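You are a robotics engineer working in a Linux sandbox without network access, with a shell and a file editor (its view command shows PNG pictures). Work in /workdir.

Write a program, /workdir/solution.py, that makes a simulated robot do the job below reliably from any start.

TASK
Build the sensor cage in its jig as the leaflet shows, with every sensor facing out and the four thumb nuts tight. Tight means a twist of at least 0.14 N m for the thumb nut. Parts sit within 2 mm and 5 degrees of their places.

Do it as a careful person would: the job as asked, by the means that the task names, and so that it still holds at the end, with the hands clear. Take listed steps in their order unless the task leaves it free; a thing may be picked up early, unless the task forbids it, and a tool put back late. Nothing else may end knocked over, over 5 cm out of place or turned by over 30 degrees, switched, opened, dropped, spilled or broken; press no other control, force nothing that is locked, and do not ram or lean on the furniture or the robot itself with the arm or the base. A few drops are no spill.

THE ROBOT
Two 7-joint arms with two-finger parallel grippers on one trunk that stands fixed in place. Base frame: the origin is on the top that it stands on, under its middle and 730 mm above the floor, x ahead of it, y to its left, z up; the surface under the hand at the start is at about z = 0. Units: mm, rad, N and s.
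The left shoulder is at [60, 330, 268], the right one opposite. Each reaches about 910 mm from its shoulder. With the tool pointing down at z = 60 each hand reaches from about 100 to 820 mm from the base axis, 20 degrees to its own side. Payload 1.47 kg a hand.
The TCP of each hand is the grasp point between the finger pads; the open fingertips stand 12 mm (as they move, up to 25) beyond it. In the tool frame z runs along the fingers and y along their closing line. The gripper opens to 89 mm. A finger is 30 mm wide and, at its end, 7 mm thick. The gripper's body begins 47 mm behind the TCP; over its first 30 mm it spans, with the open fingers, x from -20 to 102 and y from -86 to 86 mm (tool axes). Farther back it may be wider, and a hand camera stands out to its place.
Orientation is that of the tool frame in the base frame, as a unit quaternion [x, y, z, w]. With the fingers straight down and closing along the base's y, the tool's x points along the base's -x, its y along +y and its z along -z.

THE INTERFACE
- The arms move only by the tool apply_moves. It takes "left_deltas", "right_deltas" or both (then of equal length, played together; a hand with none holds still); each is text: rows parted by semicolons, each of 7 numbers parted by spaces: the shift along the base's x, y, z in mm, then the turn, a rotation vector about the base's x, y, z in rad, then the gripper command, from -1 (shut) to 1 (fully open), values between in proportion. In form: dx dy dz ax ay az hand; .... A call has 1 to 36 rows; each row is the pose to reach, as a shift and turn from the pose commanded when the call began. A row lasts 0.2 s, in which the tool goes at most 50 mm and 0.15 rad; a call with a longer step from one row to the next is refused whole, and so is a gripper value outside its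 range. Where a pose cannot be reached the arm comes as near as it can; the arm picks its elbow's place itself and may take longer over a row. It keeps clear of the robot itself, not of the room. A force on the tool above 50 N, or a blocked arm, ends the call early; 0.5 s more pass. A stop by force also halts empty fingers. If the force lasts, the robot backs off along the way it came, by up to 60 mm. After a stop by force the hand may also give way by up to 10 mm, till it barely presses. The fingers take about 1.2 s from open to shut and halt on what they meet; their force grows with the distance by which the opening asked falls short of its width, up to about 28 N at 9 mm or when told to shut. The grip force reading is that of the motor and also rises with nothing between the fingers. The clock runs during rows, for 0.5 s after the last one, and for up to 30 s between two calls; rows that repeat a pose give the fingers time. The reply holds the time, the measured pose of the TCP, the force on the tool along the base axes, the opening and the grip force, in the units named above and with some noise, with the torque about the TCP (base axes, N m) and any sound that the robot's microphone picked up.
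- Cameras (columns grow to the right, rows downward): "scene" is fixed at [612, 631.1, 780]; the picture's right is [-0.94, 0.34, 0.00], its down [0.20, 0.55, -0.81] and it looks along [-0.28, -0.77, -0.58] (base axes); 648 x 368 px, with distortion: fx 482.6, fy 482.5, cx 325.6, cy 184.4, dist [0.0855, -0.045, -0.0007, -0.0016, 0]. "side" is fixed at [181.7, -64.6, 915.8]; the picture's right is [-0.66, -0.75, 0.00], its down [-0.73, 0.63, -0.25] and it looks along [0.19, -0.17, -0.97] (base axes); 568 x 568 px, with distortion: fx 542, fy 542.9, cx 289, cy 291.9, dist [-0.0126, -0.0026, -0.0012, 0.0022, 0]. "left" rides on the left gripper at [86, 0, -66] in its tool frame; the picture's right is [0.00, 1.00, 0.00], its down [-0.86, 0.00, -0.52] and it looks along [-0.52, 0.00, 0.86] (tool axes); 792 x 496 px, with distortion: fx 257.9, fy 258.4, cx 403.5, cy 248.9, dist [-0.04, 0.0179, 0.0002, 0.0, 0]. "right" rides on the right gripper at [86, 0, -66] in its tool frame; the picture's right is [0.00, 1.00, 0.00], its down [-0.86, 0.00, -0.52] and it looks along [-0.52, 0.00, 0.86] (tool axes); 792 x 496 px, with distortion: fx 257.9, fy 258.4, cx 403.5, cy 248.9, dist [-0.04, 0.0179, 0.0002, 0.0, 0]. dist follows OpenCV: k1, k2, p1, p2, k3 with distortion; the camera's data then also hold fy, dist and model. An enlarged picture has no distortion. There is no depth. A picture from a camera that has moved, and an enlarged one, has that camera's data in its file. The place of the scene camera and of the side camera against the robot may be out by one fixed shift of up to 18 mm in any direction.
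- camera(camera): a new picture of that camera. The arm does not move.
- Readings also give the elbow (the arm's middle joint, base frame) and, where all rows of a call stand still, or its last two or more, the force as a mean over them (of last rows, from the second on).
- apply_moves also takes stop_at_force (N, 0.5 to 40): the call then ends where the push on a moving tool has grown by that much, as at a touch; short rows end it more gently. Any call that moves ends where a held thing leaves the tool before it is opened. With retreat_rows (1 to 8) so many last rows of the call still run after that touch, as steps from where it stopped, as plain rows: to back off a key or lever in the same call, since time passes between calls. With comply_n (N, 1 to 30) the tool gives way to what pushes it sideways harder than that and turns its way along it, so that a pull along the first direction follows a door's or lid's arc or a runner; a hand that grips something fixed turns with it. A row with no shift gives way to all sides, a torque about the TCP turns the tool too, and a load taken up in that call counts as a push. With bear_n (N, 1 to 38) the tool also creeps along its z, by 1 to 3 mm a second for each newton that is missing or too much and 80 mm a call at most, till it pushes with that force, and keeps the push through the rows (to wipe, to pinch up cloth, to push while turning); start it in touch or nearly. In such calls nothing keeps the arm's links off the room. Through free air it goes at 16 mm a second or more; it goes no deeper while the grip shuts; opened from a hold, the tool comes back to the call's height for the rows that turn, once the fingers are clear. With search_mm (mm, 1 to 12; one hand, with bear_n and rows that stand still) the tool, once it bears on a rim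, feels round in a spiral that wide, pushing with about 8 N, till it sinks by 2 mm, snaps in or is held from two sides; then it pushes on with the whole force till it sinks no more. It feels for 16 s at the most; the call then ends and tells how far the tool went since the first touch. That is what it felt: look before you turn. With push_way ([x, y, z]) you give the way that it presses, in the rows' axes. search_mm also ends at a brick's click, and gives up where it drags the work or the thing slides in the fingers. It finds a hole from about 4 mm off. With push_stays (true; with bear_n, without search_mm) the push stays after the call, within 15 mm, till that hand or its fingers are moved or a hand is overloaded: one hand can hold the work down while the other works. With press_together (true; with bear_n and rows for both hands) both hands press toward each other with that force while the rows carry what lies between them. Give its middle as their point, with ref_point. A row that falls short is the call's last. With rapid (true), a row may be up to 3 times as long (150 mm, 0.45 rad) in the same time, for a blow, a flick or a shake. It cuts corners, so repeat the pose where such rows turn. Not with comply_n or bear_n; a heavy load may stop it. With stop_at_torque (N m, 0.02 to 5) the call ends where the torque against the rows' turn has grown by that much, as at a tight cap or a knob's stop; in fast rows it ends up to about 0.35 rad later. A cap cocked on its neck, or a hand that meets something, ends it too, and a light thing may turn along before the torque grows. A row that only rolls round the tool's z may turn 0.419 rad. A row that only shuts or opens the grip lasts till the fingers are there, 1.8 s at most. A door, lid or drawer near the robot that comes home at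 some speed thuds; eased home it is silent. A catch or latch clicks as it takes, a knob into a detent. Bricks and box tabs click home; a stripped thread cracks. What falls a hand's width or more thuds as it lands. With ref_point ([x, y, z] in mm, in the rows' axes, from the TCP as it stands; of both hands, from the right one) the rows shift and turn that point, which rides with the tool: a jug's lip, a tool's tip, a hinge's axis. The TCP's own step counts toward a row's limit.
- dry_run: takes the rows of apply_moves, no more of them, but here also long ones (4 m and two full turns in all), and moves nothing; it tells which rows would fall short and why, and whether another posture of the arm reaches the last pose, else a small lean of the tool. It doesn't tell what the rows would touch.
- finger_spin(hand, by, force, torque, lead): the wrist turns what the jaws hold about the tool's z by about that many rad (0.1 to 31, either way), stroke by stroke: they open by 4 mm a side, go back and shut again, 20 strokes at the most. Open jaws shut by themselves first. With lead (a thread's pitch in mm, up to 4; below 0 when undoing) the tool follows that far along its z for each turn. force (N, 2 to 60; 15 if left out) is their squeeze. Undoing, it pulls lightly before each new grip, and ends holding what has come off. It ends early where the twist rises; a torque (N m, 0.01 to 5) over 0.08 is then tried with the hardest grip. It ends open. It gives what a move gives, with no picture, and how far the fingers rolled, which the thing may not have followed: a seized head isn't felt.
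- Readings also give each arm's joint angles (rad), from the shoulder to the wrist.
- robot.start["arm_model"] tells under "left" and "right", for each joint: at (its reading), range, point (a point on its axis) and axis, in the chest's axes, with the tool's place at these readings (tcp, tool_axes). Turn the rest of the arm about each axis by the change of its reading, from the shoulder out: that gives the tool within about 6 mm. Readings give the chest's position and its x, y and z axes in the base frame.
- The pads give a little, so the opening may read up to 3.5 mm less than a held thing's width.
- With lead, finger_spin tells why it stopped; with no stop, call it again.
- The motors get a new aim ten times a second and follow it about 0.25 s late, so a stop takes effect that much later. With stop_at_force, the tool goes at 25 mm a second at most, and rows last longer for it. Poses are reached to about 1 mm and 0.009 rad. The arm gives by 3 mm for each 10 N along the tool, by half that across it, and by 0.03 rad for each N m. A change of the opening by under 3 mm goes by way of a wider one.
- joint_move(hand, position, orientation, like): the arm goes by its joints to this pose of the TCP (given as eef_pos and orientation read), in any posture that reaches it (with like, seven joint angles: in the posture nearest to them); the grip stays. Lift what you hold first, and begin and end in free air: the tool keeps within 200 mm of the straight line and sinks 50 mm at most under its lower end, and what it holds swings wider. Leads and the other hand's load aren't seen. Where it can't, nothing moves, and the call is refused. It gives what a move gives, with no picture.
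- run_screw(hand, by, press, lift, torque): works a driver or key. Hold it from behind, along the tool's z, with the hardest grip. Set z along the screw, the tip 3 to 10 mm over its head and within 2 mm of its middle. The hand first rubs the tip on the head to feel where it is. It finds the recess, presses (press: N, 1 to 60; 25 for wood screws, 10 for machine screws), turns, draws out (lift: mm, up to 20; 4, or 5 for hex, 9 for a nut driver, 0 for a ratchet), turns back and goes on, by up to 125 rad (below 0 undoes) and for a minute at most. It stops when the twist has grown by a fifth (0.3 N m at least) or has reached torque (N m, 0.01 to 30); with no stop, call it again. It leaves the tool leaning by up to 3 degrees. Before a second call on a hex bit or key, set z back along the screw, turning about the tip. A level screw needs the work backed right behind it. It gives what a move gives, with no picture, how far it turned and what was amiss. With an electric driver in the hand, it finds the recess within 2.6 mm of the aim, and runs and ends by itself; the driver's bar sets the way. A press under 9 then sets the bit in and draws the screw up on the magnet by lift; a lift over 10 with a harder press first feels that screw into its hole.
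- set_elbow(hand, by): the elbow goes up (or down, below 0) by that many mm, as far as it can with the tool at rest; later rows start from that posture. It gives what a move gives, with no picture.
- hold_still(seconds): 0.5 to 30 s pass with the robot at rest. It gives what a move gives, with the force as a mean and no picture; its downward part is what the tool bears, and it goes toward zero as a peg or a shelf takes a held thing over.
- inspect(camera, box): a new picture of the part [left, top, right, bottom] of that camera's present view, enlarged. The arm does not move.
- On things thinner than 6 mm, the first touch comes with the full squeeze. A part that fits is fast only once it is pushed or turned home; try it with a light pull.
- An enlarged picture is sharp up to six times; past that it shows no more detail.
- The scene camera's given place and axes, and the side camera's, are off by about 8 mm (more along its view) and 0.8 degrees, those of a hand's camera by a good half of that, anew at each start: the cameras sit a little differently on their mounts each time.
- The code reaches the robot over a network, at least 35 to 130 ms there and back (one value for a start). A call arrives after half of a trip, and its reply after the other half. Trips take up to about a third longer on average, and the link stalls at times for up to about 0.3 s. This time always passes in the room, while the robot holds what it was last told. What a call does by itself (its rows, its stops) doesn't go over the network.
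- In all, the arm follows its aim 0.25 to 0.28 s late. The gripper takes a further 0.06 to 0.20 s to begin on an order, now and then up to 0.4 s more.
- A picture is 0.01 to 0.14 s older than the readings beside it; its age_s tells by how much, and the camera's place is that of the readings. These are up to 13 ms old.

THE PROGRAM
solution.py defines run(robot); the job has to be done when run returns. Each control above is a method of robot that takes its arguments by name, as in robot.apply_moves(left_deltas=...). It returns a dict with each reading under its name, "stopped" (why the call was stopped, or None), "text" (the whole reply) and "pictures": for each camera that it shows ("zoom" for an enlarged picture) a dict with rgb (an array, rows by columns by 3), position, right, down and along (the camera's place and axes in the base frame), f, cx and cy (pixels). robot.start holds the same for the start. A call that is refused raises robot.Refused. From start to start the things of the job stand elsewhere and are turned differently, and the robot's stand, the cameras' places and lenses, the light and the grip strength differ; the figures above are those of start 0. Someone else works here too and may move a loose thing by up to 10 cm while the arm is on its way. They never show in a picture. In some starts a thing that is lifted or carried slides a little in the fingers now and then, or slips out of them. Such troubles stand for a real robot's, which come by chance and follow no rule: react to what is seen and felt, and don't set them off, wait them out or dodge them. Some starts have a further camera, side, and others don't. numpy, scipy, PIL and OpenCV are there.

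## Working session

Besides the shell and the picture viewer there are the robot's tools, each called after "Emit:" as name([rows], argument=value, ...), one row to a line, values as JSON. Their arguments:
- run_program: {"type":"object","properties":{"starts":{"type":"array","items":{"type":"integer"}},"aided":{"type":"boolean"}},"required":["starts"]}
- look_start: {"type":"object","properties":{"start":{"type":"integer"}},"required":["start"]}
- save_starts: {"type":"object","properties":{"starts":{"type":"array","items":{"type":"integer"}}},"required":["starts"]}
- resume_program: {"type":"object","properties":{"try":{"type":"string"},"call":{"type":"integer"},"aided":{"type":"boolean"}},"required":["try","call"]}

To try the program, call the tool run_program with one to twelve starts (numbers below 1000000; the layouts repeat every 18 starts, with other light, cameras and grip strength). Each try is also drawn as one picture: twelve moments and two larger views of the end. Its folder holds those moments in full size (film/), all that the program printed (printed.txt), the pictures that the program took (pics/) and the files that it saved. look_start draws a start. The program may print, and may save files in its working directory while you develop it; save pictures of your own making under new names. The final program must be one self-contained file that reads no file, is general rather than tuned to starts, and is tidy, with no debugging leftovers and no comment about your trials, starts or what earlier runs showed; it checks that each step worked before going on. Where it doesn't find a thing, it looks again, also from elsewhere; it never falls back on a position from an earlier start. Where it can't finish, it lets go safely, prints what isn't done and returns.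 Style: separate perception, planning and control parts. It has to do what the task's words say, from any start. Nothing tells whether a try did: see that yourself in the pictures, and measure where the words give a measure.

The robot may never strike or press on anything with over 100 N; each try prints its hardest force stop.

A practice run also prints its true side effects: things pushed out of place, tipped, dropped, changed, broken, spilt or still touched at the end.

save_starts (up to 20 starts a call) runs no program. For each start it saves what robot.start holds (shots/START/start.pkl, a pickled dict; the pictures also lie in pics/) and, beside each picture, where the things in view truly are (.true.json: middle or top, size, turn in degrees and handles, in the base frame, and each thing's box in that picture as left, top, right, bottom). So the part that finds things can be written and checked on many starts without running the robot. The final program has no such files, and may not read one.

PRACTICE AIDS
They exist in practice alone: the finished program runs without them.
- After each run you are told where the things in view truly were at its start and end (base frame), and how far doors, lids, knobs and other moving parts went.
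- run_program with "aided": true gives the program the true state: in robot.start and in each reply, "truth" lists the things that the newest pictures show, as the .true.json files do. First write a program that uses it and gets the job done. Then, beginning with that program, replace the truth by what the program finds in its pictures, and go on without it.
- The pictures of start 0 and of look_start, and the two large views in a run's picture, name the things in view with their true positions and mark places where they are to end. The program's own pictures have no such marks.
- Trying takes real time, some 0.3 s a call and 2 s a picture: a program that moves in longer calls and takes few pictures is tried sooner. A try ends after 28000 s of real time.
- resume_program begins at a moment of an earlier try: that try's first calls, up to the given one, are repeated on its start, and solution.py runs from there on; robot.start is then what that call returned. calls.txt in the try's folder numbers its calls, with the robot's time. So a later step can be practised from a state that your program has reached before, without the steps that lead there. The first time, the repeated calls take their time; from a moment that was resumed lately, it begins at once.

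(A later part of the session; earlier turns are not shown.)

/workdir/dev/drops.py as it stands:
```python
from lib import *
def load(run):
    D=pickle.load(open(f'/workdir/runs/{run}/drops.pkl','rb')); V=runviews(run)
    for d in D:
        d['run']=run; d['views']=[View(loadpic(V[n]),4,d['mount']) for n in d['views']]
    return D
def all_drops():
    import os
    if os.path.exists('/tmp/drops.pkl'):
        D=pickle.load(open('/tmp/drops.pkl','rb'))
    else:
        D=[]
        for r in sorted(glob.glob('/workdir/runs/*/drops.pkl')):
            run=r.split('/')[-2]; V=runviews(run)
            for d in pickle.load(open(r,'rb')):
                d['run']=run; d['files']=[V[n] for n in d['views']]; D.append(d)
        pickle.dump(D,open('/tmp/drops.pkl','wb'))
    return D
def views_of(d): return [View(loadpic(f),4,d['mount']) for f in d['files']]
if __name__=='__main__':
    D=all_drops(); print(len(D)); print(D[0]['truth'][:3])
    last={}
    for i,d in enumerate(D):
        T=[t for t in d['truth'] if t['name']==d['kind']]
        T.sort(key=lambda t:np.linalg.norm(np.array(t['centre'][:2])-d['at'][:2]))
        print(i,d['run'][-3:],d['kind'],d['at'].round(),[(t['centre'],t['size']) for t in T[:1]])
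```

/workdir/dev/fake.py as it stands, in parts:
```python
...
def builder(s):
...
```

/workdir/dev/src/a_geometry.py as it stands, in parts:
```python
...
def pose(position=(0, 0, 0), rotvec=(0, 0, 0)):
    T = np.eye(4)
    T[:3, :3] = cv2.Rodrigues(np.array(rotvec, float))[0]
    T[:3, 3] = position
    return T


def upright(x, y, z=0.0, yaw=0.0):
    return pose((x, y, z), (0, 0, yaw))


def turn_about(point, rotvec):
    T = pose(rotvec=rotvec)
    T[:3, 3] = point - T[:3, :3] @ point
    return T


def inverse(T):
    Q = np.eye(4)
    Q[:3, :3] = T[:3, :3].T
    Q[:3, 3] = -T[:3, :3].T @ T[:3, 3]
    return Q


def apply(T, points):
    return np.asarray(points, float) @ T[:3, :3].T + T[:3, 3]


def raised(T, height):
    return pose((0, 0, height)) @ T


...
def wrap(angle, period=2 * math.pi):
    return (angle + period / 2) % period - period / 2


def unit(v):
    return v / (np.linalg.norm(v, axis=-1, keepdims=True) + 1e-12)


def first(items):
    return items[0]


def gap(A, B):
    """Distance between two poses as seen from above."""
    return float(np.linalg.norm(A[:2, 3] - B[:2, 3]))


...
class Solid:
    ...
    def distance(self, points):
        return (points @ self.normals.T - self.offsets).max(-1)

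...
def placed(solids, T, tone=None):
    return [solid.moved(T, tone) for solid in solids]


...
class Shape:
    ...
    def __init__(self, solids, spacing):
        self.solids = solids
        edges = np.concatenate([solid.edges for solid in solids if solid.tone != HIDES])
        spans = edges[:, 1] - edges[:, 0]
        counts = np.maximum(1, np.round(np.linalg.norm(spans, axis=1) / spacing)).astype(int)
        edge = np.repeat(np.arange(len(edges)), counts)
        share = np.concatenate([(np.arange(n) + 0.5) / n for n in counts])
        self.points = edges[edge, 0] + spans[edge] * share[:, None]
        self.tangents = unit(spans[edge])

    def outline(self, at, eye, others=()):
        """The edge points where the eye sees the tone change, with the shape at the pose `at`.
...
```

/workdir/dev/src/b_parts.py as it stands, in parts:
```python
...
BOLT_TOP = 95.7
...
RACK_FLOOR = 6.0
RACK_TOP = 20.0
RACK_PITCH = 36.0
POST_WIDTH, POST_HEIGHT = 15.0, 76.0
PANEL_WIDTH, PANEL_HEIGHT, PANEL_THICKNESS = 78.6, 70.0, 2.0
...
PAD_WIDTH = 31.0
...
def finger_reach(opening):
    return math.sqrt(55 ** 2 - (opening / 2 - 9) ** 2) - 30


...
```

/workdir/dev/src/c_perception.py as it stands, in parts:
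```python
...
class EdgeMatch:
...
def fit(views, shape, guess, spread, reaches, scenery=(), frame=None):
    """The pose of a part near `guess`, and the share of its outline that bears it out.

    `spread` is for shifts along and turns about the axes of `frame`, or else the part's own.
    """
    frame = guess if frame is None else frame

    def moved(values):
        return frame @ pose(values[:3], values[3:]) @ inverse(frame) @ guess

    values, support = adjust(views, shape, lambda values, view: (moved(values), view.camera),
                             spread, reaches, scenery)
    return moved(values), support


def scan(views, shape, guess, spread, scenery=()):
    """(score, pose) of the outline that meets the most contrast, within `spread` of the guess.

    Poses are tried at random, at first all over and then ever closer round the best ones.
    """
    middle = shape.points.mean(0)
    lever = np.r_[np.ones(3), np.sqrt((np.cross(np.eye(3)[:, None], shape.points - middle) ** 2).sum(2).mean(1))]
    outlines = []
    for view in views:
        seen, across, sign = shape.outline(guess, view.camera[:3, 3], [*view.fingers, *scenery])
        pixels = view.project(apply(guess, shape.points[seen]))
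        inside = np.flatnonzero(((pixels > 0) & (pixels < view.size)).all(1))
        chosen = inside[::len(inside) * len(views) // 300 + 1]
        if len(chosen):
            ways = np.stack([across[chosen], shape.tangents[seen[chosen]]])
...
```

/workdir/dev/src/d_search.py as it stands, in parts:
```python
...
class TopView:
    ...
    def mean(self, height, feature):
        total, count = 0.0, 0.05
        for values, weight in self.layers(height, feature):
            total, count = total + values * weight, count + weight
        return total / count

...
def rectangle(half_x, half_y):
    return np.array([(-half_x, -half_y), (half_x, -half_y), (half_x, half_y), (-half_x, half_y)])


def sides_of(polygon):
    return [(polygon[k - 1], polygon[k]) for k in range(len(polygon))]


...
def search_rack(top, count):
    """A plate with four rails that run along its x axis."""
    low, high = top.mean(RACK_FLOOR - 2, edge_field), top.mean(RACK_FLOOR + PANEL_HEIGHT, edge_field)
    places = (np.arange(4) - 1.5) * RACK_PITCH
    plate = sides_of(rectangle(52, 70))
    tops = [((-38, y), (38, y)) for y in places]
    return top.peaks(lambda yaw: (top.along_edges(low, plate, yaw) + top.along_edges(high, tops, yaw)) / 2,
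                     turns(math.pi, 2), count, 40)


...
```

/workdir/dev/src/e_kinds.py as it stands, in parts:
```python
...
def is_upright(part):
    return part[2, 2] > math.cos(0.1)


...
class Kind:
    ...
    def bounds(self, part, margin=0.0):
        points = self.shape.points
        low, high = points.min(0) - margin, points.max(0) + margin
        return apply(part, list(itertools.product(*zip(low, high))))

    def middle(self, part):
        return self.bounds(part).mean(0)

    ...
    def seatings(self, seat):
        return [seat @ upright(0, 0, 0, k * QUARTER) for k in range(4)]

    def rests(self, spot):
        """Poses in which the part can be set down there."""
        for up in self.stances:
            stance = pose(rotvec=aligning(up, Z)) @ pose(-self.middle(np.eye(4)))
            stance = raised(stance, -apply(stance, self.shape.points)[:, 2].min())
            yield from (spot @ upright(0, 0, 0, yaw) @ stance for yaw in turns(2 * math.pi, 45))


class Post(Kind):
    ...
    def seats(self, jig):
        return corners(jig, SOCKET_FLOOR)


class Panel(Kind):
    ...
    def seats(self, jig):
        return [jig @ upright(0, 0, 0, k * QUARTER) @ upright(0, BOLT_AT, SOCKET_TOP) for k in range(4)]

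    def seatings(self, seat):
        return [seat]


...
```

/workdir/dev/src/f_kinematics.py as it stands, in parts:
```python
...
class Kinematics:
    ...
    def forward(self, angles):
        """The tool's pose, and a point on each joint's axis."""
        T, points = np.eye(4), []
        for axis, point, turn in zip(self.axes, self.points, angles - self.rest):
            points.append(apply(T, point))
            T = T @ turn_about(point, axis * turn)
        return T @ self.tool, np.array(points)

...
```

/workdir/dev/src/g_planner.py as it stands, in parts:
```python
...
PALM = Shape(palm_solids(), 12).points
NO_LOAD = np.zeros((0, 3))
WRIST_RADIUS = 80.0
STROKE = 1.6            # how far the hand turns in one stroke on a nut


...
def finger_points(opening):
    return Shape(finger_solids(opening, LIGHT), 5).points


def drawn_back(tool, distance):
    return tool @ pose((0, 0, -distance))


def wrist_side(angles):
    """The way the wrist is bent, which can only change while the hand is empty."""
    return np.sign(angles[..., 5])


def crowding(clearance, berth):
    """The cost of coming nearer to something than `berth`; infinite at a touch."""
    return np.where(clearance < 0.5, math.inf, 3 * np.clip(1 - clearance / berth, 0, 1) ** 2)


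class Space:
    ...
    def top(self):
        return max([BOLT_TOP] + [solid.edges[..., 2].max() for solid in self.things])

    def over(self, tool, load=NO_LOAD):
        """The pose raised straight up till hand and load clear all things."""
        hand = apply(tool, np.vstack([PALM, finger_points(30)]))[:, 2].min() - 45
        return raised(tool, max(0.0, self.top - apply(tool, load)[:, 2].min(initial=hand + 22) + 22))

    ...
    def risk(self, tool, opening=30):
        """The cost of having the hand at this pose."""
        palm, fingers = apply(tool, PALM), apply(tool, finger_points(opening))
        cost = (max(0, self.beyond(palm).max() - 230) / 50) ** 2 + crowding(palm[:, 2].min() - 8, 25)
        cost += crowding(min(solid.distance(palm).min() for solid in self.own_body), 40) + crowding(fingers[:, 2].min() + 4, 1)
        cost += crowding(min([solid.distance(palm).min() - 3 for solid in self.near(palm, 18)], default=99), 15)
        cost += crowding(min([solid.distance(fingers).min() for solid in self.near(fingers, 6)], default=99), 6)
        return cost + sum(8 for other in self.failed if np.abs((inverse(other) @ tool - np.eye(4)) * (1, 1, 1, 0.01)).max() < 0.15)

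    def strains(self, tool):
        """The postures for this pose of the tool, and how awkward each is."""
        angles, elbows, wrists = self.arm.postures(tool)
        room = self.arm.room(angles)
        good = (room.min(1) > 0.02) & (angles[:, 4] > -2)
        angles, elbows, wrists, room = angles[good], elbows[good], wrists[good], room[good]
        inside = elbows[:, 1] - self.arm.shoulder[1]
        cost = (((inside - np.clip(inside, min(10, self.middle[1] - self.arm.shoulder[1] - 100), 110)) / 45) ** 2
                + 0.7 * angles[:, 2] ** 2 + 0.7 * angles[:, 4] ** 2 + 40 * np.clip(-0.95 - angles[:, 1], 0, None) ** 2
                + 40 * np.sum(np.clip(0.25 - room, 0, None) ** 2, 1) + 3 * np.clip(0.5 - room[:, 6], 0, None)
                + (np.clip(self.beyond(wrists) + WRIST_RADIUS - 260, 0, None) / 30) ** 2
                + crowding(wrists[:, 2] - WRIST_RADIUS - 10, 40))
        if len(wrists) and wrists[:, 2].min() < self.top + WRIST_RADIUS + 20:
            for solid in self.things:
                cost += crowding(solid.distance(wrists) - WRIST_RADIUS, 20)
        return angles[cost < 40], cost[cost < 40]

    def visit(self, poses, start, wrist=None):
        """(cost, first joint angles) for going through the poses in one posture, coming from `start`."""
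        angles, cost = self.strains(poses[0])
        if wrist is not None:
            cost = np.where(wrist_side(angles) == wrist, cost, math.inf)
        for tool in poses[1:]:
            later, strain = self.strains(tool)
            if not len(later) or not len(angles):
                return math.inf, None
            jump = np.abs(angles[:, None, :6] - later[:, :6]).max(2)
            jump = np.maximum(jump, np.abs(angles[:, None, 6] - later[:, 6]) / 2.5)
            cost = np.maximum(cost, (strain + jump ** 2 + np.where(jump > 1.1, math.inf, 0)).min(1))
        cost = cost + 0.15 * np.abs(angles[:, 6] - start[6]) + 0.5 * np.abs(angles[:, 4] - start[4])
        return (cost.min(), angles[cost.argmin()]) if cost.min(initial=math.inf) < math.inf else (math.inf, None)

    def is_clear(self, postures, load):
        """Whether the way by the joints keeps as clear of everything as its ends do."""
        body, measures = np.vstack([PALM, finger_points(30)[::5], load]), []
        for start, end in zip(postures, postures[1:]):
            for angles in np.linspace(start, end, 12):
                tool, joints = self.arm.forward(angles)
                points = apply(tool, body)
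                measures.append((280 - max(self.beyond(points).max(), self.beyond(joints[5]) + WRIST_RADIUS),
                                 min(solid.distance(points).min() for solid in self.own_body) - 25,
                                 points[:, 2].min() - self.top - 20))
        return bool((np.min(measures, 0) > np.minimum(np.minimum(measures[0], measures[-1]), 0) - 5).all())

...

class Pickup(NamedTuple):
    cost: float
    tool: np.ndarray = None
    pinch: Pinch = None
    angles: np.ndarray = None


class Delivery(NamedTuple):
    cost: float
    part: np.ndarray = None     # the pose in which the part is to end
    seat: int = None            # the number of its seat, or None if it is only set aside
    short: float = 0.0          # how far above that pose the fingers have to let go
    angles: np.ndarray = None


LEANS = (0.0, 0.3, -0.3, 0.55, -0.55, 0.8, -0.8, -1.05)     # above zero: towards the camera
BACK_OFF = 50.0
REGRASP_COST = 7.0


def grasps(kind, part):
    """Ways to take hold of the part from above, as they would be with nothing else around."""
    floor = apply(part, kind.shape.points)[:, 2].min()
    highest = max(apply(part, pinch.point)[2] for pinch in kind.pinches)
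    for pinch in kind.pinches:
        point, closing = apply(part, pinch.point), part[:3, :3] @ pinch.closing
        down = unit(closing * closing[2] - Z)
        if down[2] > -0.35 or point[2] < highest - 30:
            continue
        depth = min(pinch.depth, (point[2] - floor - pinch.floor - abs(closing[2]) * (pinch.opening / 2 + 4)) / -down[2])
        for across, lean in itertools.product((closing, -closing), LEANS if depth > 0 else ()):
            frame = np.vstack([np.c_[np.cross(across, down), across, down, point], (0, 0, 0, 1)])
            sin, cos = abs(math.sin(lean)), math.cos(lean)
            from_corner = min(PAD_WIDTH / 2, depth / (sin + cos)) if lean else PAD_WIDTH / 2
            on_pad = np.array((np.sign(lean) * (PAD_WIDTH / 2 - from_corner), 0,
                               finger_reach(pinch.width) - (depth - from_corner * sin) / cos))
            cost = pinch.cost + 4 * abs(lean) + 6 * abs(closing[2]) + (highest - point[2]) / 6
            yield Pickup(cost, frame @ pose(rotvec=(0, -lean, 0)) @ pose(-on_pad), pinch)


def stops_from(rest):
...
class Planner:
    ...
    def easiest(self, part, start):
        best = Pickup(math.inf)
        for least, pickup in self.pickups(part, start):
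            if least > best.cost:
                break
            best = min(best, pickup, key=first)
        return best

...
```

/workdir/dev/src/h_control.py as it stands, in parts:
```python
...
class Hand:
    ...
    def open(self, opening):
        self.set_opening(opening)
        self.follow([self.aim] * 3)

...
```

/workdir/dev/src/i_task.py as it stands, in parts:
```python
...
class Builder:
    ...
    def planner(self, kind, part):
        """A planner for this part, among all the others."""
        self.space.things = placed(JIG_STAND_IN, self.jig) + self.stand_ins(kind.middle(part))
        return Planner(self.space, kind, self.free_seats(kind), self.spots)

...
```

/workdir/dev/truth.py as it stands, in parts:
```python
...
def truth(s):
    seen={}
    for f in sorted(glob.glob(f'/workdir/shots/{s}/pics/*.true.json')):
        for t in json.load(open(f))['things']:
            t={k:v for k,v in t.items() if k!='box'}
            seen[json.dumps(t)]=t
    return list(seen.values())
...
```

```bash
cd /workdir/dev; cp -r src src_v2; cat > t1.py <<'E'
from drops import *
D=all_drops()
for i,d in enumerate(D):
    if d['kind']!='sensor panel': continue
    T=[t for t in d['truth'] if t['name']==d['kind']]
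    S=[t for t in truth(int(d['run'][-3:])%18) if t['name']==d['kind']]
    c=np.mean([t['centre'] for t in S],0); F=upright(c[0],c[1],0,math.radians(S[0]['yaw']))
    print(i,[(tuple(apply(inverse(F),t['centre']).round().astype(int).tolist()),round(wrap(t['yaw']-S[0]['yaw'],180)),t['tilt']) for t in T])
E
python t1.py; grep -h "CAL" ../runs/01[67]*/log.txt | awk '{print $NF}' | tr '\n' ' '; grep -l "blocked" ../runs/017*/log.txt; grep -h -B6 "TROUBLE.*blocked" ../runs/017*/log.txt | cut -c1-260; grep -n "def \|screw" src_v1/*task*.py | head -60
```

```text
4 [((0, -54, 41), 0, 2), ((0, -18, 41), 0, 4), ((0, 18, 41), 0, 2), ((-12, -7, 39), 0, 18)]
5 [((0, -54, 41), 0, 2), ((0, -19, 41), 0, 4), ((-11, -6, 51), -1, 25), ((-11, -3, 37), 0, 26)]
12 [((0, -55, 41), 0, 0), ((0, -20, 41), 0, 2), ((0, 15, 41), 0, 4), ((-46, 23, 40), 1, 13)]
13 [((3, -63, 41), 2, 3), ((2, -27, 41), 2, 3), ((-1, 12, 41), 3, 3), ((-46, 18, 41), -2, 2)]
20 [((0, -56, 41), 0, 2), ((0, -20, 41), 0, 3), ((0, 16, 41), 0, 2), ((-1, 52, 41), 0, 2)]
21 [((0, -57, 41), 0, 2), ((107, -78, 3), 1, 90), ((0, 15, 41), 0, 2), ((-1, 51, 41), 0, 2)]
28 [((0, -55, 41), 0, 2), ((0, -19, 41), 0, 2), ((0, 17, 41), 0, 2), ((1, 53, 41), 0, 2)]
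29 [((0, -56, 41), -1, 2), ((0, -19, 41), -1, 2), ((1, 17, 41), -1, 0), ((1, 52, 41), -1, 2)]
36 [((0, -55, 41), 1, 2), ((0, -18, 41), 1, 2), ((0, 18, 41), 1, 2), ((-2, 53, 41), 1, 3)]
37 [((0, -55, 41), 1, 2), ((0, -18, 41), 1, 2), ((-1, 19, 41), 0, 0), ((-2, 53, 41), 1, 3)]
44 [((-1, -54, 41), -1, 2), ((0, -18, 41), -1, 2), ((0, 17, 41), -1, 2), ((2, 54, 41), 0, 1)]
45 [((-1, -56, 41), -1, 2), ((0, -20, 41), -1, 2), ((1, 19, 41), -1, 3), ((2, 53, 41), -1, 0)]
0.83 0.88 0.85 0.87 0.81 0.82 0.83 0.85 0.82 0.86 0.83 0.80 0.85 0.86 0.85 0.80 0.81 0.80 ../runs/017_start112/log.txt
../runs/017_start115/log.txt
85 camera look_round
86 138s joint look_round>ring>travel  [ 264.7 -186.5  239.6] F [ 0.1 -0.2  0.4] T [ 0.03 -0.04  0.01] w 3.8 0.1 el -315 [ 0.04 -0.91  0.44  2.65  0.35  1.36  2.13]  
87 camera look_round
88 camera 
89 camera 
90 140s joint find>examine>travel  [ 238.3 -146.4  245.2] F [-1.1  0.6 -0.5] T [-0.01 -0.01 -0.01] w 3.8 0.1 el -375 [ 0.4  -0.72  0.26  2.56  0.24  1.4   1.72] stopped (right hand): the arm was blocked; the commanded pose is now the measured one 
   TROUBLE find>examine>travel the arm was stopped (right hand): the arm was blocked; the commanded pose is now the measured one
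15:    def __init__(self, robot):
29:    def height(self):
32:    def travel(self, target, angles):
45:    def obstacles(self, but=None):
51:    def scenery(self, but):
57:    def get_ready(self):
65:    def ring(self, centre, height, bearings):
73:    def look_round(self, bearings=np.arange(-2.5, 2.6, 1.0)):
76:    def take_stock(self, views):
81:    def find_jig(self):
100:    def pick_plans(self, kind, part):
109:    def spots(self):
117:    def plan(self, kind, part):
142:    def examine(self, kind, guess):
157:    def find(self, kind):
168:    def pick(self, kind, part, views, plan):
197:    def in_hand(self, kind, hold):
204:    def set_down(self, kind, hold, plan):
214:    def place(self, kind, hold, plan):
247:    def build(self):
267:def run(robot):
```

```bash
cd /workdir/dev; grep -n -B4 -A1 "blocked" ../runs/017_start115/log.txt | cut -c1-260; grep -A3 "^90 " ../runs/017_start112/log.txt | cut -c1-200; sed -n 204,266p src_v1/*task*.py; sed -n '/^9[01]\b/p' ../runs/017_start112/calls.txt | cut -c1-400
```

```text
78-69 114s apply pick  [ 237.1 -240.2   69.3] F [0.4 1.  0.3] T [ 0.02 -0.01 -0.01] w 28.8 0.1 el -360   
79-70 117s apply pick {'stop_at_force': 6} [ 228.3 -231.6   31.5] F [-0.1  0.   0.3] T [0.04 0.03 0.01] w 28.8 0.1 el -354   
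80-71 119s apply pick  [ 228.3 -231.6   31.5] F [-0.08  0.19  0.03] T [ 0.    0.02 -0.01] w 20.2 27.3 el -354   
81-72 121s apply pick  [ 228.8 -231.6   51. ] F [-0.4 -0.5 -0.3] T [-0.05  0.   -0.01] w 20.2 27.6 el -359   
82:73 122s apply pick>rise  [ 228.1 -231.9   98.1] F [-0.1 -0.1  0.2] T [-0.01  0.02 -0.01] w 20.2 27.3 el -367  stopped in row 4 (right hand): the arm was blocked (forearm on something outside); the commanded pose is now the measured one 
83-74 inspect pick>in_hand
84-   FIT 8 nut pick>in_hand [74] [ 231.45 -235.71   66.99] yaw -0.1 up [-0.05  0.09] moved [ 0.17 -0.15 -0.31] [0.06 0.08 0.03] sup 0.95
85-75 124s apply   [ 228.5 -232.2   98.4] F [ 0.07 -0.19  0.3 ] T [ 0.05 -0.02 -0.01] w 29.2 0.0 el -364   
86:76 126s apply   [ 225.7 -232.2  100.2] F [0.4 0.6 0.6] T [-0.02  0.03  0.  ] w 4.1 0.1 el -356  stopped in row 2 (right hand): the arm was blocked (forearm on something outside); the commanded pose is now the measured one 
87-77 127s apply look_round>ring>travel>rise  [ 226.  -232.5  169.3] F [0.  0.7 0.5] T [ 0.    0.   -0.02] w 4.1 0.1 el -359   
90 140s joint find>examine>travel  [ 238.3 -146.4  245.2] F [-1.1  0.6 -0.5] T [-0.01 -0.01 -0.01] w 3.8 0.1 el -375 [ 0.4  -0.72  0.26  2.56  0.24  1.4   1.72] stopped (right hand): the arm was block
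   TROUBLE find>examine>travel the arm was stopped (right hand): the arm was blocked; the commanded pose is now the measured one
91 142s apply   [ 238.3 -146.4  245.4] F [0.17 0.07 0.13] T [ 0.    0.01 -0.02] w 30.2 0.1 el -375   
92 143s apply   [ 238.1 -146.5  265. ] F [ 1.5  0.3 -0.3] T [0.   0.02 0.  ] w 4.0 0.0 el -378   
    def set_down(self, kind, hold, plan):
        hand, goal = self.hand, plan.seating @ inverse(hold)
        self.travel(lifted(goal, self.height), plan.seat_angles)
        hand.move(raised(goal, 15))
        hand.move(raised(goal, -4), 1.5, stop_at_force=4)
        hand.open(kind.opening)
        self.hang = FINGER_REACH
        hand.move(above(hand.aim, self.height))
        self.loose[kind].insert(0, plan.seating)

    def place(self, kind, hold, plan):
        hand, seat = self.hand, plan.seating
        goal = seat @ inverse(hold)
        self.travel(lifted(goal, self.height), plan.seat_angles)
        hand.move(raised(goal, kind.entry + 10))
        seen = self.in_hand(kind, hold)
        if np.linalg.norm(seen[:3, 3] - hold[:3, 3]) > 1.2:
            hold = seen
            goal = seat @ inverse(hold)
        hand.move(raised(goal, kind.entry + 4), 4)
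        for offset in [(0, 0), (0, 0.6), (0, -0.6), (1, 0), (-1, 0), (0, 1.2), (0, -1.2), (2, 0), (-2, 0)]:
            aim = goal @ pose((*offset, 0))
            hand.move(raised(aim, kind.entry + 3), 2)
            hand.move(raised(aim, kind.entry - 6), 0.7, stop_at_force=5)
            if isinstance(kind, Nut) or hand.pose[2, 3] - goal[2, 3] < kind.entry - 4:
                break
        else:
            raise Trouble(f'the {kind.name} does not go in')
        if isinstance(kind, Nut):
            self.in_hand(kind, hold)
            hand.set_opening(kind.opening)
            hand.note(self.robot.finger_spin(hand=hand.name, by=6, force=15, torque=0.22, lead=THREAD_PITCH))
        else:
            if kind.entry > 20:
                hand.move(raised(goal, 8), 4, stop_at_force=12)
            hand.move(raised(goal, -4), 1, stop_at_force=10)
        hand.open(kind.opening)
        self.hang = FINGER_REACH
        hand.move(lifted(hand.aim, self.height))
        view = self.eye.close(kind.bounds(seat, 10))
        part, support = fit([view], kind.shape, seat, (1, 1, 2, 0.01, 0.01, 0.04), (2, 1, 0.6), self.scenery(seat))
        self.fitted[kind][plan.seat] = part

    def build(self):
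        self.get_ready()
        self.find_jig()
        for kind in self.kinds:
            troubles = 0
            while len(self.fitted[kind]) < len(kind.seats(self.jig)) and troubles < 2:
                try:
                    part, views = self.find(kind)
                    plan = self.plan(kind, part)
                    hold = self.pick(kind, part, views, plan)
                    (self.set_down if plan.seat is None else self.place)(kind, hold, plan)
                except Trouble as trouble:
                    print(kind.name, trouble)
                    troubles += 1
                    self.hand.open(kind.opening)
                    self.hang = FINGER_REACH
                    self.robot.camera(camera='scene')
                    self.take_stock(self.look_round())


90 140.3 s joint_move
91 141.9 s apply_moves
```

```bash
cd /workdir/dev; sed -n 60,78p ../runs/017_start115/log.txt | cut -c1-230; for r in ../runs/01[367]*; do s=${r##*start}; echo -n "$((s%18)):$(grep -o ' el -[0-9]*' $r/log.txt | sort -k2 -n | head -1) "; done; ls ../runs/017_start115/film | head -20
```

```text
54 95s joint look_round>ring>travel  [382.5 -71.  239.3] F [ 0.1 -0.1 -0.1] T [ 0.   -0.04  0.03] w 4.9 0.1 el -322 [ 0.47 -0.2   0.19  2.21  0.04  1.12 -0.54]  
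55 camera look_round
56 97s joint look_round>ring>travel  [382.7 -71.1 240. ] F [ 0.5 -0.4  1. ] T [0.01 0.01 0.03] w 4.9 0.2 el -326 [ 0.55 -0.2   0.12  2.21  0.02  1.12 -1.52]  
57 camera look_round
58 99s joint look_round>ring>travel  [382.4 -70.2 240.4] F [-1.   0.5  0.1] T [ 0.01 -0.01 -0.01] w 4.9 0.1 el -326 [ 0.56 -0.19  0.11  2.21  0.02  1.12 -2.52]  
59 camera look_round
60 camera 
61 camera 
62 103s joint find>examine>travel  [ 238.7 -239.5  170.2] F [-0.3 -0.3 -0.9] T [ 0.03  0.01 -0.05] w 4.9 0.0 el -345 [ 0.09 -0.84  0.09  2.87  0.32  1.31 -2.67]  
63 inspect find>examine
64 105s joint find>examine>travel  [ 238.5 -239.1  171.4] F [ 0.3  0.1 -0.1] T [ 0.   -0.01 -0.02] w 4.9 0.0 el -323 [ 0.03 -0.84  0.15  2.86  0.36  1.33 -1.66]  
65 inspect find>examine
   FIT 5 nut find>examine [63, 65] [ 231.96 -235.21   -0.37] yaw 0.0 up [ 0.54 -0.7 ] moved [-0.12 -0.66 -0.37] [0.7  0.54 0.  ] sup 0.94
66 109s joint pick>travel  [ 239.6 -242.2  169.3] F [1.2 1.1 0.3] T [-0.01  0.02 -0.04] w 4.9 0.0 el -364 [ 0.19 -0.83 -0.01  2.87  0.25  1.29 -2.27]  
67 113s apply pick {'stop_at_force': 8} [ 238.7 -242.2   77.8] F [ 0.1 -0.5  0.3] T [-0.02 -0.03 -0.02] w 28.8 0.2 el -359   
68 inspect pick
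   FIT 6 nut pick [68] [ 232.37 -235.21   -0.14] yaw 0.0 up [ 0.6  -0.69] moved [ 0.41 -0.    0.23] [-0.01  0.06 -0.  ] sup 0.76
   FIT 7 nut pick [63, 65, 68] [ 232.09 -235.1     0.  ] yaw 0.0 up [ 0.56 -0.75] moved [0.13 0.11 0.37] [ 0.05  0.02 -0.  ] sup 0.82
69 114s apply pick  [ 237.1 -240.2   69.3] F [0.4 1.  0.3] T [ 0.02 -0.01 -0.01] w 28.8 0.1 el -360   
10: el -363 11: el -358 12: el -346 13: el -343 14: el -397 15: el -353 16: el -391 17: el -387 0: el -346 1: el -401 2: el -344 3: el -365 12: el -511 13: el -449 4: el -370 4: el -378 5: el -359 6: el -352 7: el -367 8: el -368 9: el -356 00_0s.png
01_27s.png
02_63s.png
03_80s.png
04_99s.png
05_128s.png
06_155s.png
07_195s.png
08_232s.png
09_270s.png
10_329s.png
11_372s.png
```

View /workdir/runs/017_start115/film.png

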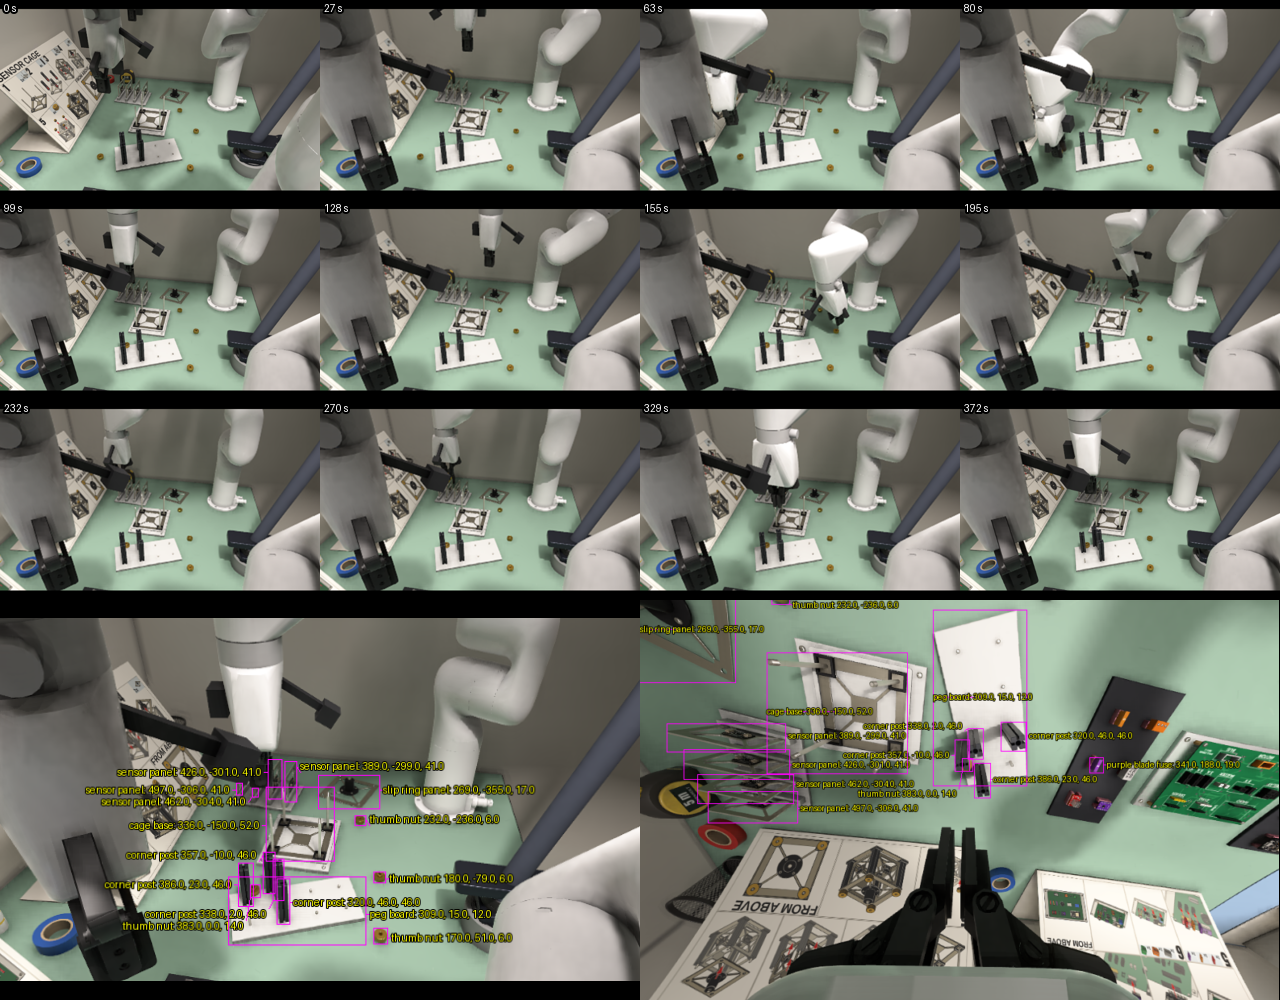

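```bash
cd /workdir/dev; cat > t1.py <<'E'
from fake import *
b=builder(7); k=b.kinds[3]
part=upright(231.96,-235.2,0); P=b.planner(k,part)
start=np.array([0.03,-0.84,0.15,2.86,0.36,1.33,-1.66])
p=P.easiest(part,start); print(p.cost,p.angles,p.tool[:3,3],b.arm.forward(p.angles)[1][3])
T=b.arm.forward(np.array([0.19,-0.83,-0.01,2.87,0.25,1.29,-2.27])); print(T[0][:3,3],T[1][3])
A,c=b.space.strains(T[0])
for a,x in zip(A,c):
    if abs(a[6]+2.27)<0.5: print(a,round(x,2),b.arm.forward(a)[1][3].round())
E
python t1.py | awk 'NR<3 || NR%4==0'; grep -h "DELIVER\|deliver>travel" ../runs/016_start4/log.txt | sed -E 's/.*(\[[^]]*\]) *$/\1/' | head -24
```

```text
3.245974011339498 [ 0.18 -0.83  0.    2.87  0.26  1.29 -2.27] [ 228.58 -231.82   30.96] [-118.89 -362.34  503.88]
[ 238.05 -241.9   168.56] [-117.47 -364.68  504.61]
[-0.57 -1.03  0.64  2.82  0.68  1.58 -2.75] 2.22 [-116. -180.  456.]
[-0.47 -0.97  0.57  2.83  0.63  1.52 -2.68] 0.98 [-121. -207.  470.]
[-0.36 -0.92  0.48  2.84  0.57  1.46 -2.61] 0.56 [-124. -234.  482.]
[-0.25 -0.89  0.39  2.85  0.51  1.42 -2.54] 0.29 [-125. -261.  491.]
[-0.14 -0.86  0.3   2.85  0.45  1.37 -2.48] 0.2 [-125. -288.  497.]
[-0.03 -0.84  0.2   2.86  0.38  1.34 -2.41] 0.13 [-124. -314.  502.]
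[ 0.08 -0.83  0.09  2.87  0.32  1.31 -2.34] 0.26 [-121. -339.  504.]
[ 0.19 -0.83 -0.01  2.87  0.25  1.29 -2.27] 1.0 [-118. -364.  505.]
[ 0.29 -0.84 -0.11  2.87  0.18  1.27 -2.2 ] 2.31 [-113. -388.  503.]
[ 0.39 -0.85 -0.2   2.88  0.12  1.26 -2.14] 4.13 [-108. -411.  500.]
[ 0.49 -0.87 -0.3   2.88  0.05  1.26 -2.07] 6.42 [-101. -433.  496.]
[ 0.58 -0.89 -0.38  2.88 -0.02  1.26 -2.  ] 9.12 [ -94. -455.  490.]
[ 0.67 -0.92 -0.47  2.88 -0.09  1.26 -1.93] 12.19 [ -87. -476.  482.]
[ 0.75 -0.96 -0.55  2.87 -0.16  1.27 -1.86] 15.58 [ -78. -496.  473.]
[ 0.83 -1.   -0.62  2.87 -0.23  1.28 -1.8 ] 19.36 [ -69. -516.  462.]
[ 0.54 -0.23  0.08  2.4   0.02  0.96 -2.54]
[ 0.55 -0.23  0.07  2.4   0.02  0.96 -2.54]
[ 0.24 -0.53  0.51  2.6   0.28  1.03  0.54]
[ 0.25 -0.53  0.49  2.6   0.27  1.03  0.54]
[ 0.21 -0.38  0.17  2.53  0.1   0.99  1.88]
[ 0.19 -0.38  0.19  2.53  0.1   0.99  1.88]
[ 0.18 -0.73  0.31  2.74  0.24  1.12  1.88]
[ 0.18 -0.73  0.31  2.75  0.24  1.11  1.88]
[ 0.29 -0.32  0.21  2.45  0.08  1.    2.02]
[ 0.25 -0.32  0.25  2.45  0.1   1.    2.  ]
[ 0.22 -0.63  0.41  2.65  0.25  1.11 -1.13]
[ 0.2  -0.64  0.43  2.65  0.26  1.11 -1.14]
[ 0.3  -0.37  0.37  2.49  0.15  1.01  0.55]
[ 0.28 -0.37  0.38  2.49  0.16  1.01  0.55]
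[ 0.2  -0.55  0.24  2.63  0.15  1.06  0.33]
[ 0.21 -0.55  0.23  2.63  0.14  1.06  0.34]
[ 0.51 -0.16  0.04  2.36  0.05  1.24  0.13]
[ 0.48 -0.17  0.07  2.37  0.06  1.24  0.12]
[ 0.23 -0.72  0.28  2.74  0.2   1.11  0.74]
[ 0.23 -0.71  0.28  2.73  0.2   1.11  0.74]
[ 0.74 -0.22 -0.12  2.39 -0.03  0.98  0.64]
[ 0.71 -0.22 -0.09  2.39 -0.03  0.97  0.64]
[ 1.07  0.17 -0.55  1.99 -0.39  1.31 -0.89]
341 710s apply advance>deliver>travel>rise  [ 149.9 -264.4  194.3] F [ 0.1 -0.2 -0.4] T [ 0.   -0.01  0.03] w 20.0 27.0 el -370   
```

```bash
cd /workdir/dev; python - <<'E'
import re
def sub(f,a,b,n=1):
    s=open(f).read(); assert s.count(a)>=1,(f,a); open(f,'w').write(s.replace(a,b) if n==0 else s.replace(a,b,n))
g='src/g_planner.py'
sub(g,"""WRIST_RADIUS = 80.0
""","""WRIST_RADIUS = 80.0
ELBOW_ROOM = 180.0      # how far past the middle of the work the elbow may go, to the arm's own side
""")
sub(g,"""                + 0.7 * angles[:, 2] ** 2""","""                + (np.clip(self.middle[1] - ELBOW_ROOM - elbows[:, 1], 0, None) / 8) ** 2
                + 0.7 * angles[:, 2] ** 2""")
sub(g,"cost = np.maximum(cost, (strain + jump ** 2","cost = np.hypot(cost, (strain + jump ** 2")
sub(g,"""                                 points[:, 2].min() - self.top - 20))""","""                                 points[:, 2].min() - self.top - 20, joints[3, 1] - self.middle[1] + ELBOW_ROOM + 10))""")
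sub(g,"""        return cost + sum(8 for other in self.failed if np.abs((inverse(other) @ tool - np.eye(4)) * (1, 1, 1, 0.01)).max() < 0.15)
""","""        for other in self.failed:
            (x, y, z), distance = np.diag(inverse(other) @ tool)[:3], np.linalg.norm(other[:3, 3] - tool[:3, 3])
            cost += 2 * (3 + x) * y ** 6 * z ** 16 if distance < 20 else 0
        return cost
""")
s=open(g).read()
s=s[:s.index("class Pickup(NamedTuple)")]+'''class Pickup(NamedTuple):
    cost: float
    part: np.ndarray = None
    tool: np.ndarray = None
    pinch: Pinch = None
    angles: np.ndarray = None


class Delivery(NamedTuple):
    cost: float
    part: np.ndarray = None     # the pose in which the part is to end
    seat: int = None            # the number of its seat, or None if it is only set aside
    let_go: np.ndarray = None   # its pose when the fingers open, from which it settles by its weight
    angles: np.ndarray = None


LEANS = (0.0, 0.3, -0.3, 0.55, -0.55, 0.8, -0.8, -1.05)     # above zero: towards the camera
BACK_OFF = 50.0
REGRASP_COST = 7.0


def grasps(kind, part):
    """Ways to take hold of the part from above, as they would be with nothing else around."""
    floor = kind.foot(part)
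    highest = max(apply(part, pinch.point)[2] for pinch in kind.pinches)
    for pinch in kind.pinches:
        point, closing = apply(part, pinch.point), part[:3, :3] @ pinch.closing
        down = unit(closing * closing[2] - Z)
        if down[2] > -0.35 or point[2] < highest - 30:
            continue
        depth = min(pinch.depth, (point[2] - floor - pinch.floor - abs(closing[2]) * (pinch.opening / 2 + 4)) / -down[2])
        for across, lean in itertools.product((closing, -closing), LEANS if depth > 0 else ()):
            frame = np.vstack([np.c_[np.cross(across, down), across, down, point], (0, 0, 0, 1)])
            sin, cos = abs(math.sin(lean)), math.cos(lean)
            from_corner = min(PAD_WIDTH / 2, depth / (sin + cos)) if lean else PAD_WIDTH / 2
            on_pad = np.array((np.sign(lean) * (PAD_WIDTH / 2 - from_corner), 0,
                               finger_reach(pinch.width) - (depth - from_corner * sin) / cos))
            cost = pinch.cost + 4 * abs(lean) + 6 * abs(closing[2]) + (highest - point[2]) / 6
            yield Pickup(cost, part, frame @ pose(rotvec=(0, -lean, 0)) @ pose(-on_pad), pinch)


def stroke_end(tool):
    return tool @ upright(0, 0, 0, STROKE)


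def lean_of(tool):
    return math.acos(np.clip(-tool[2, 2], -1, 1))


def stops_from(rest):
    """How often a part that was set aside like this may be set aside again."""
    return 0 if is_upright(rest) else 1


class Planner:
    """Brings a part to a seat, or first sets it aside in a pose from which that is easier."""

    def __init__(self, space, kind, seats, spots):
        self.space, self.kind = space, kind
        self.seats = [Delivery(0, seating, number) for number, seat in seats.items() for seating in kind.seatings(seat)]
        self.rests = [Delivery(REGRASP_COST + cost, rest) for cost, spot in spots for rest in kind.rests(spot)]
        self.onward_costs = {}

    def pickups(self, part, start):
        """(least cost, pickup) for the pickups that work, roughly the best first."""
        space, own = self.space, placed(self.kind.stand_in, part)
        for grasp in sorted((grasp for twin in self.kind.twins(part) for grasp in grasps(self.kind, twin)), key=first):
            body = apply(grasp.tool, np.vstack([PALM, finger_points(grasp.pinch.opening)]))
            cost = space.risk(grasp.tool, grasp.pinch.opening) + crowding(min(solid.distance(body).min() for solid in own), 1)
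            for wrist in (1, -1) if cost < math.inf else ():
                effort, angles = space.visit([space.over(drawn_back(grasp.tool, BACK_OFF)), grasp.tool], start, wrist)
                if angles is not None:
                    yield grasp.cost, grasp._replace(cost=grasp.cost + cost + effort, angles=angles)

    def easiest(self, part, start):
        best = Pickup(math.inf)
        for least, pickup in self.pickups(part, start):
            if least > best.cost:
                break
            best = min(best, pickup, key=first)
        return best

    def twist(self, nut, start):
        """The best way to take hold of a nut on its bolt, from straight above and with room for a stroke."""
        best = Pickup(math.inf)
        for grasp in (grasp for twin in self.kind.twins(nut) for grasp in grasps(self.kind, twin) if lean_of(grasp.tool) < 0.01):
            poses = [grasp.tool, stroke_end(grasp.tool)]
            cost, angles = self.space.visit([self.space.over(drawn_back(grasp.tool, BACK_OFF)), *poses], start)
            cost += np.mean([self.space.risk(tool, grasp.pinch.opening) for tool in poses])
            best = min(best, grasp._replace(cost=cost, angles=angles), key=first)
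        return best

    def letting_go(self, target, hold, pinch):
        """(cost, pose of the tool) for letting go of a part so that it ends at the target."""
        kind, goal = self.kind, target.part @ inverse(hold)
        if target.seat is None:
            tip = min(lean_of(goal), kind.topple(target.part))
            goal = turn_about(kind.middle(target.part), unit(np.cross(Z, goal[:3, 2])) * tip) @ goal
            goal = raised(goal, kind.foot(target.part) - kind.foot(goal @ hold))
            fall = max(0.0, 2 - apply(goal, finger_points(pinch.opening))[:, 2].min())
            return (tip + fall / 3 if fall < 15 else math.inf), raised(goal, fall)
        if pinch.width == PANEL_WIDTH:
            slide = BOLT_TOP + 5 - apply(goal, finger_points(pinch.opening))[:, 2].min()
            return (0 if slide < kind.entry - 20 else math.inf), raised(goal, slide)
        return (math.inf if isinstance(kind, Nut) and lean_of(goal) > 0.08 else 0), goal

    def delivery(self, part, tool, pinch, start, limit=math.inf, stops=2):
        """The best place for a part held like this, if there is one that costs less than the limit."""
        space, best, hold = self.space, Delivery(limit), inverse(tool) @ part
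        options = []
        for target in self.seats + [rest for rest in self.rests if stops_from(rest.part) < stops]:
            if target.cost < limit and lean_of(target.part @ inverse(hold)) < 1.6:
                cost, goal = self.letting_go(target, hold, pinch)
                options.append((target.cost + cost + gap(goal, tool) / 200 + 3 * lean_of(goal), target, goal))
        for cost, target, goal in sorted(options, key=first):
            if cost >= best.cost:
                break
            poses = [goal, stroke_end(goal)] if target.seat is not None and isinstance(self.kind, Nut) else [goal]
            cost += np.mean([space.risk(tool_pose, pinch.opening) for tool_pose in poses])
            if cost < best.cost:
                effort, angles = space.visit([space.over(goal, self.kind.bounds(hold)), *poses], start, wrist_side(start))
                cost += effort
                cost += self.onward(target.part, angles) if cost < best.cost and target.seat is None else 0
                if cost < best.cost:
                    best = target._replace(cost=cost, let_go=goal @ hold, angles=angles)
        return best

    def onward(self, rest, start):
        """What it will cost to go on from a pose in which the part is set aside."""
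        key = tuple(np.round(np.r_[self.kind.middle(rest), rest[:3, 2]], 1))
        if key not in self.onward_costs:
            self.onward_costs[key] = self.plan(rest, start, 40, stops_from(rest))[0]
        return self.onward_costs[key]

    def plan(self, part, start, limit=math.inf, stops=2):
        """(cost, pickup) of the best way to go on with this part; the pickup is None if there is none."""
        best = (limit, None)
        for least, pickup in self.pickups(part, start):
            if least > best[0] - 1:
                break
            if pickup.cost > best[0] - 1:
                continue
            delivery = self.delivery(pickup.part, pickup.tool, pickup.pinch, pickup.angles, best[0] - pickup.cost, stops)
            if delivery.part is not None:
                best = pickup.cost + delivery.cost, pickup
        return best


'''
open(g,'w').write(s)

a='src/a_geometry.py'
sub(a,"""        self.tangents = unit(spans[edge])
""","""        self.tangents = unit(spans[edge])
        self.middle = (self.points.min(0) + self.points.max(0)) / 2
""")
c='src/c_perception.py'
sub(c,'''    """The pose of a part near `guess`, and the share of its outline that bears it out.

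    `spread` is for shifts along and turns about the axes of `frame`, or else the part's own.
    """
    frame = guess if frame is None else frame
''','''    """(support, pose) of a part near `guess`; the support is the share of its outline that bears it out.

    `spread` is for shifts along and turns about the axes of `frame`, or else the part's own.
    """
    frame = guess @ pose(shape.middle) if frame is None else frame
''')
sub(c,"    return moved(values), support\n","    return support, moved(values)\n")
sub(c,"    middle = shape.points.mean(0)\n    lever","    middle = shape.middle\n    lever")
sub('src/d_search.py','''    """A plate with four rails that run along its x axis."""
    low, high = top.mean(RACK_FLOOR - 2, edge_field), top.mean(RACK_FLOOR + PANEL_HEIGHT, edge_field)
    places = (np.arange(4) - 1.5) * RACK_PITCH
    plate = sides_of(rectangle(52, 70))
    tops = [((-38, y), (38, y)) for y in places]
''','''    """A plate, and over it the upper edges of panels that run along its x axis."""
    low, high = top.mean(RACK_FLOOR - 2, edge_field), top.mean(RACK_FLOOR + PANEL_HEIGHT, edge_field)
    plate = sides_of(rectangle(52, 70))
    tops = [((-38, y), (38, y)) for y in RACK_SLOTS]
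''')
sub('src/b_parts.py',"RACK_TOP = 20.0\nRACK_PITCH = 36.0\n","RACK_SLOTS = (-54, -18, 18, 54)     # across the rack, from its middle\n")
E
sed -n '/^def finger_reach/,$p' src/b_parts.py | tail -3 | cat -A | tail -3; ls ../runs/017_start115/fit00[5-7].jpg; python m.py 1 0.6 ../runs/017_start115/fit007.jpg ../runs/017_start113/fit003.jpg
```

```text
            cone(0, 0, -290, -160, 46, 46, sides=8)]$
$
$
../runs/017_start115/fit005.jpg
../runs/017_start115/fit006.jpg
../runs/017_start115/fit007.jpg
```

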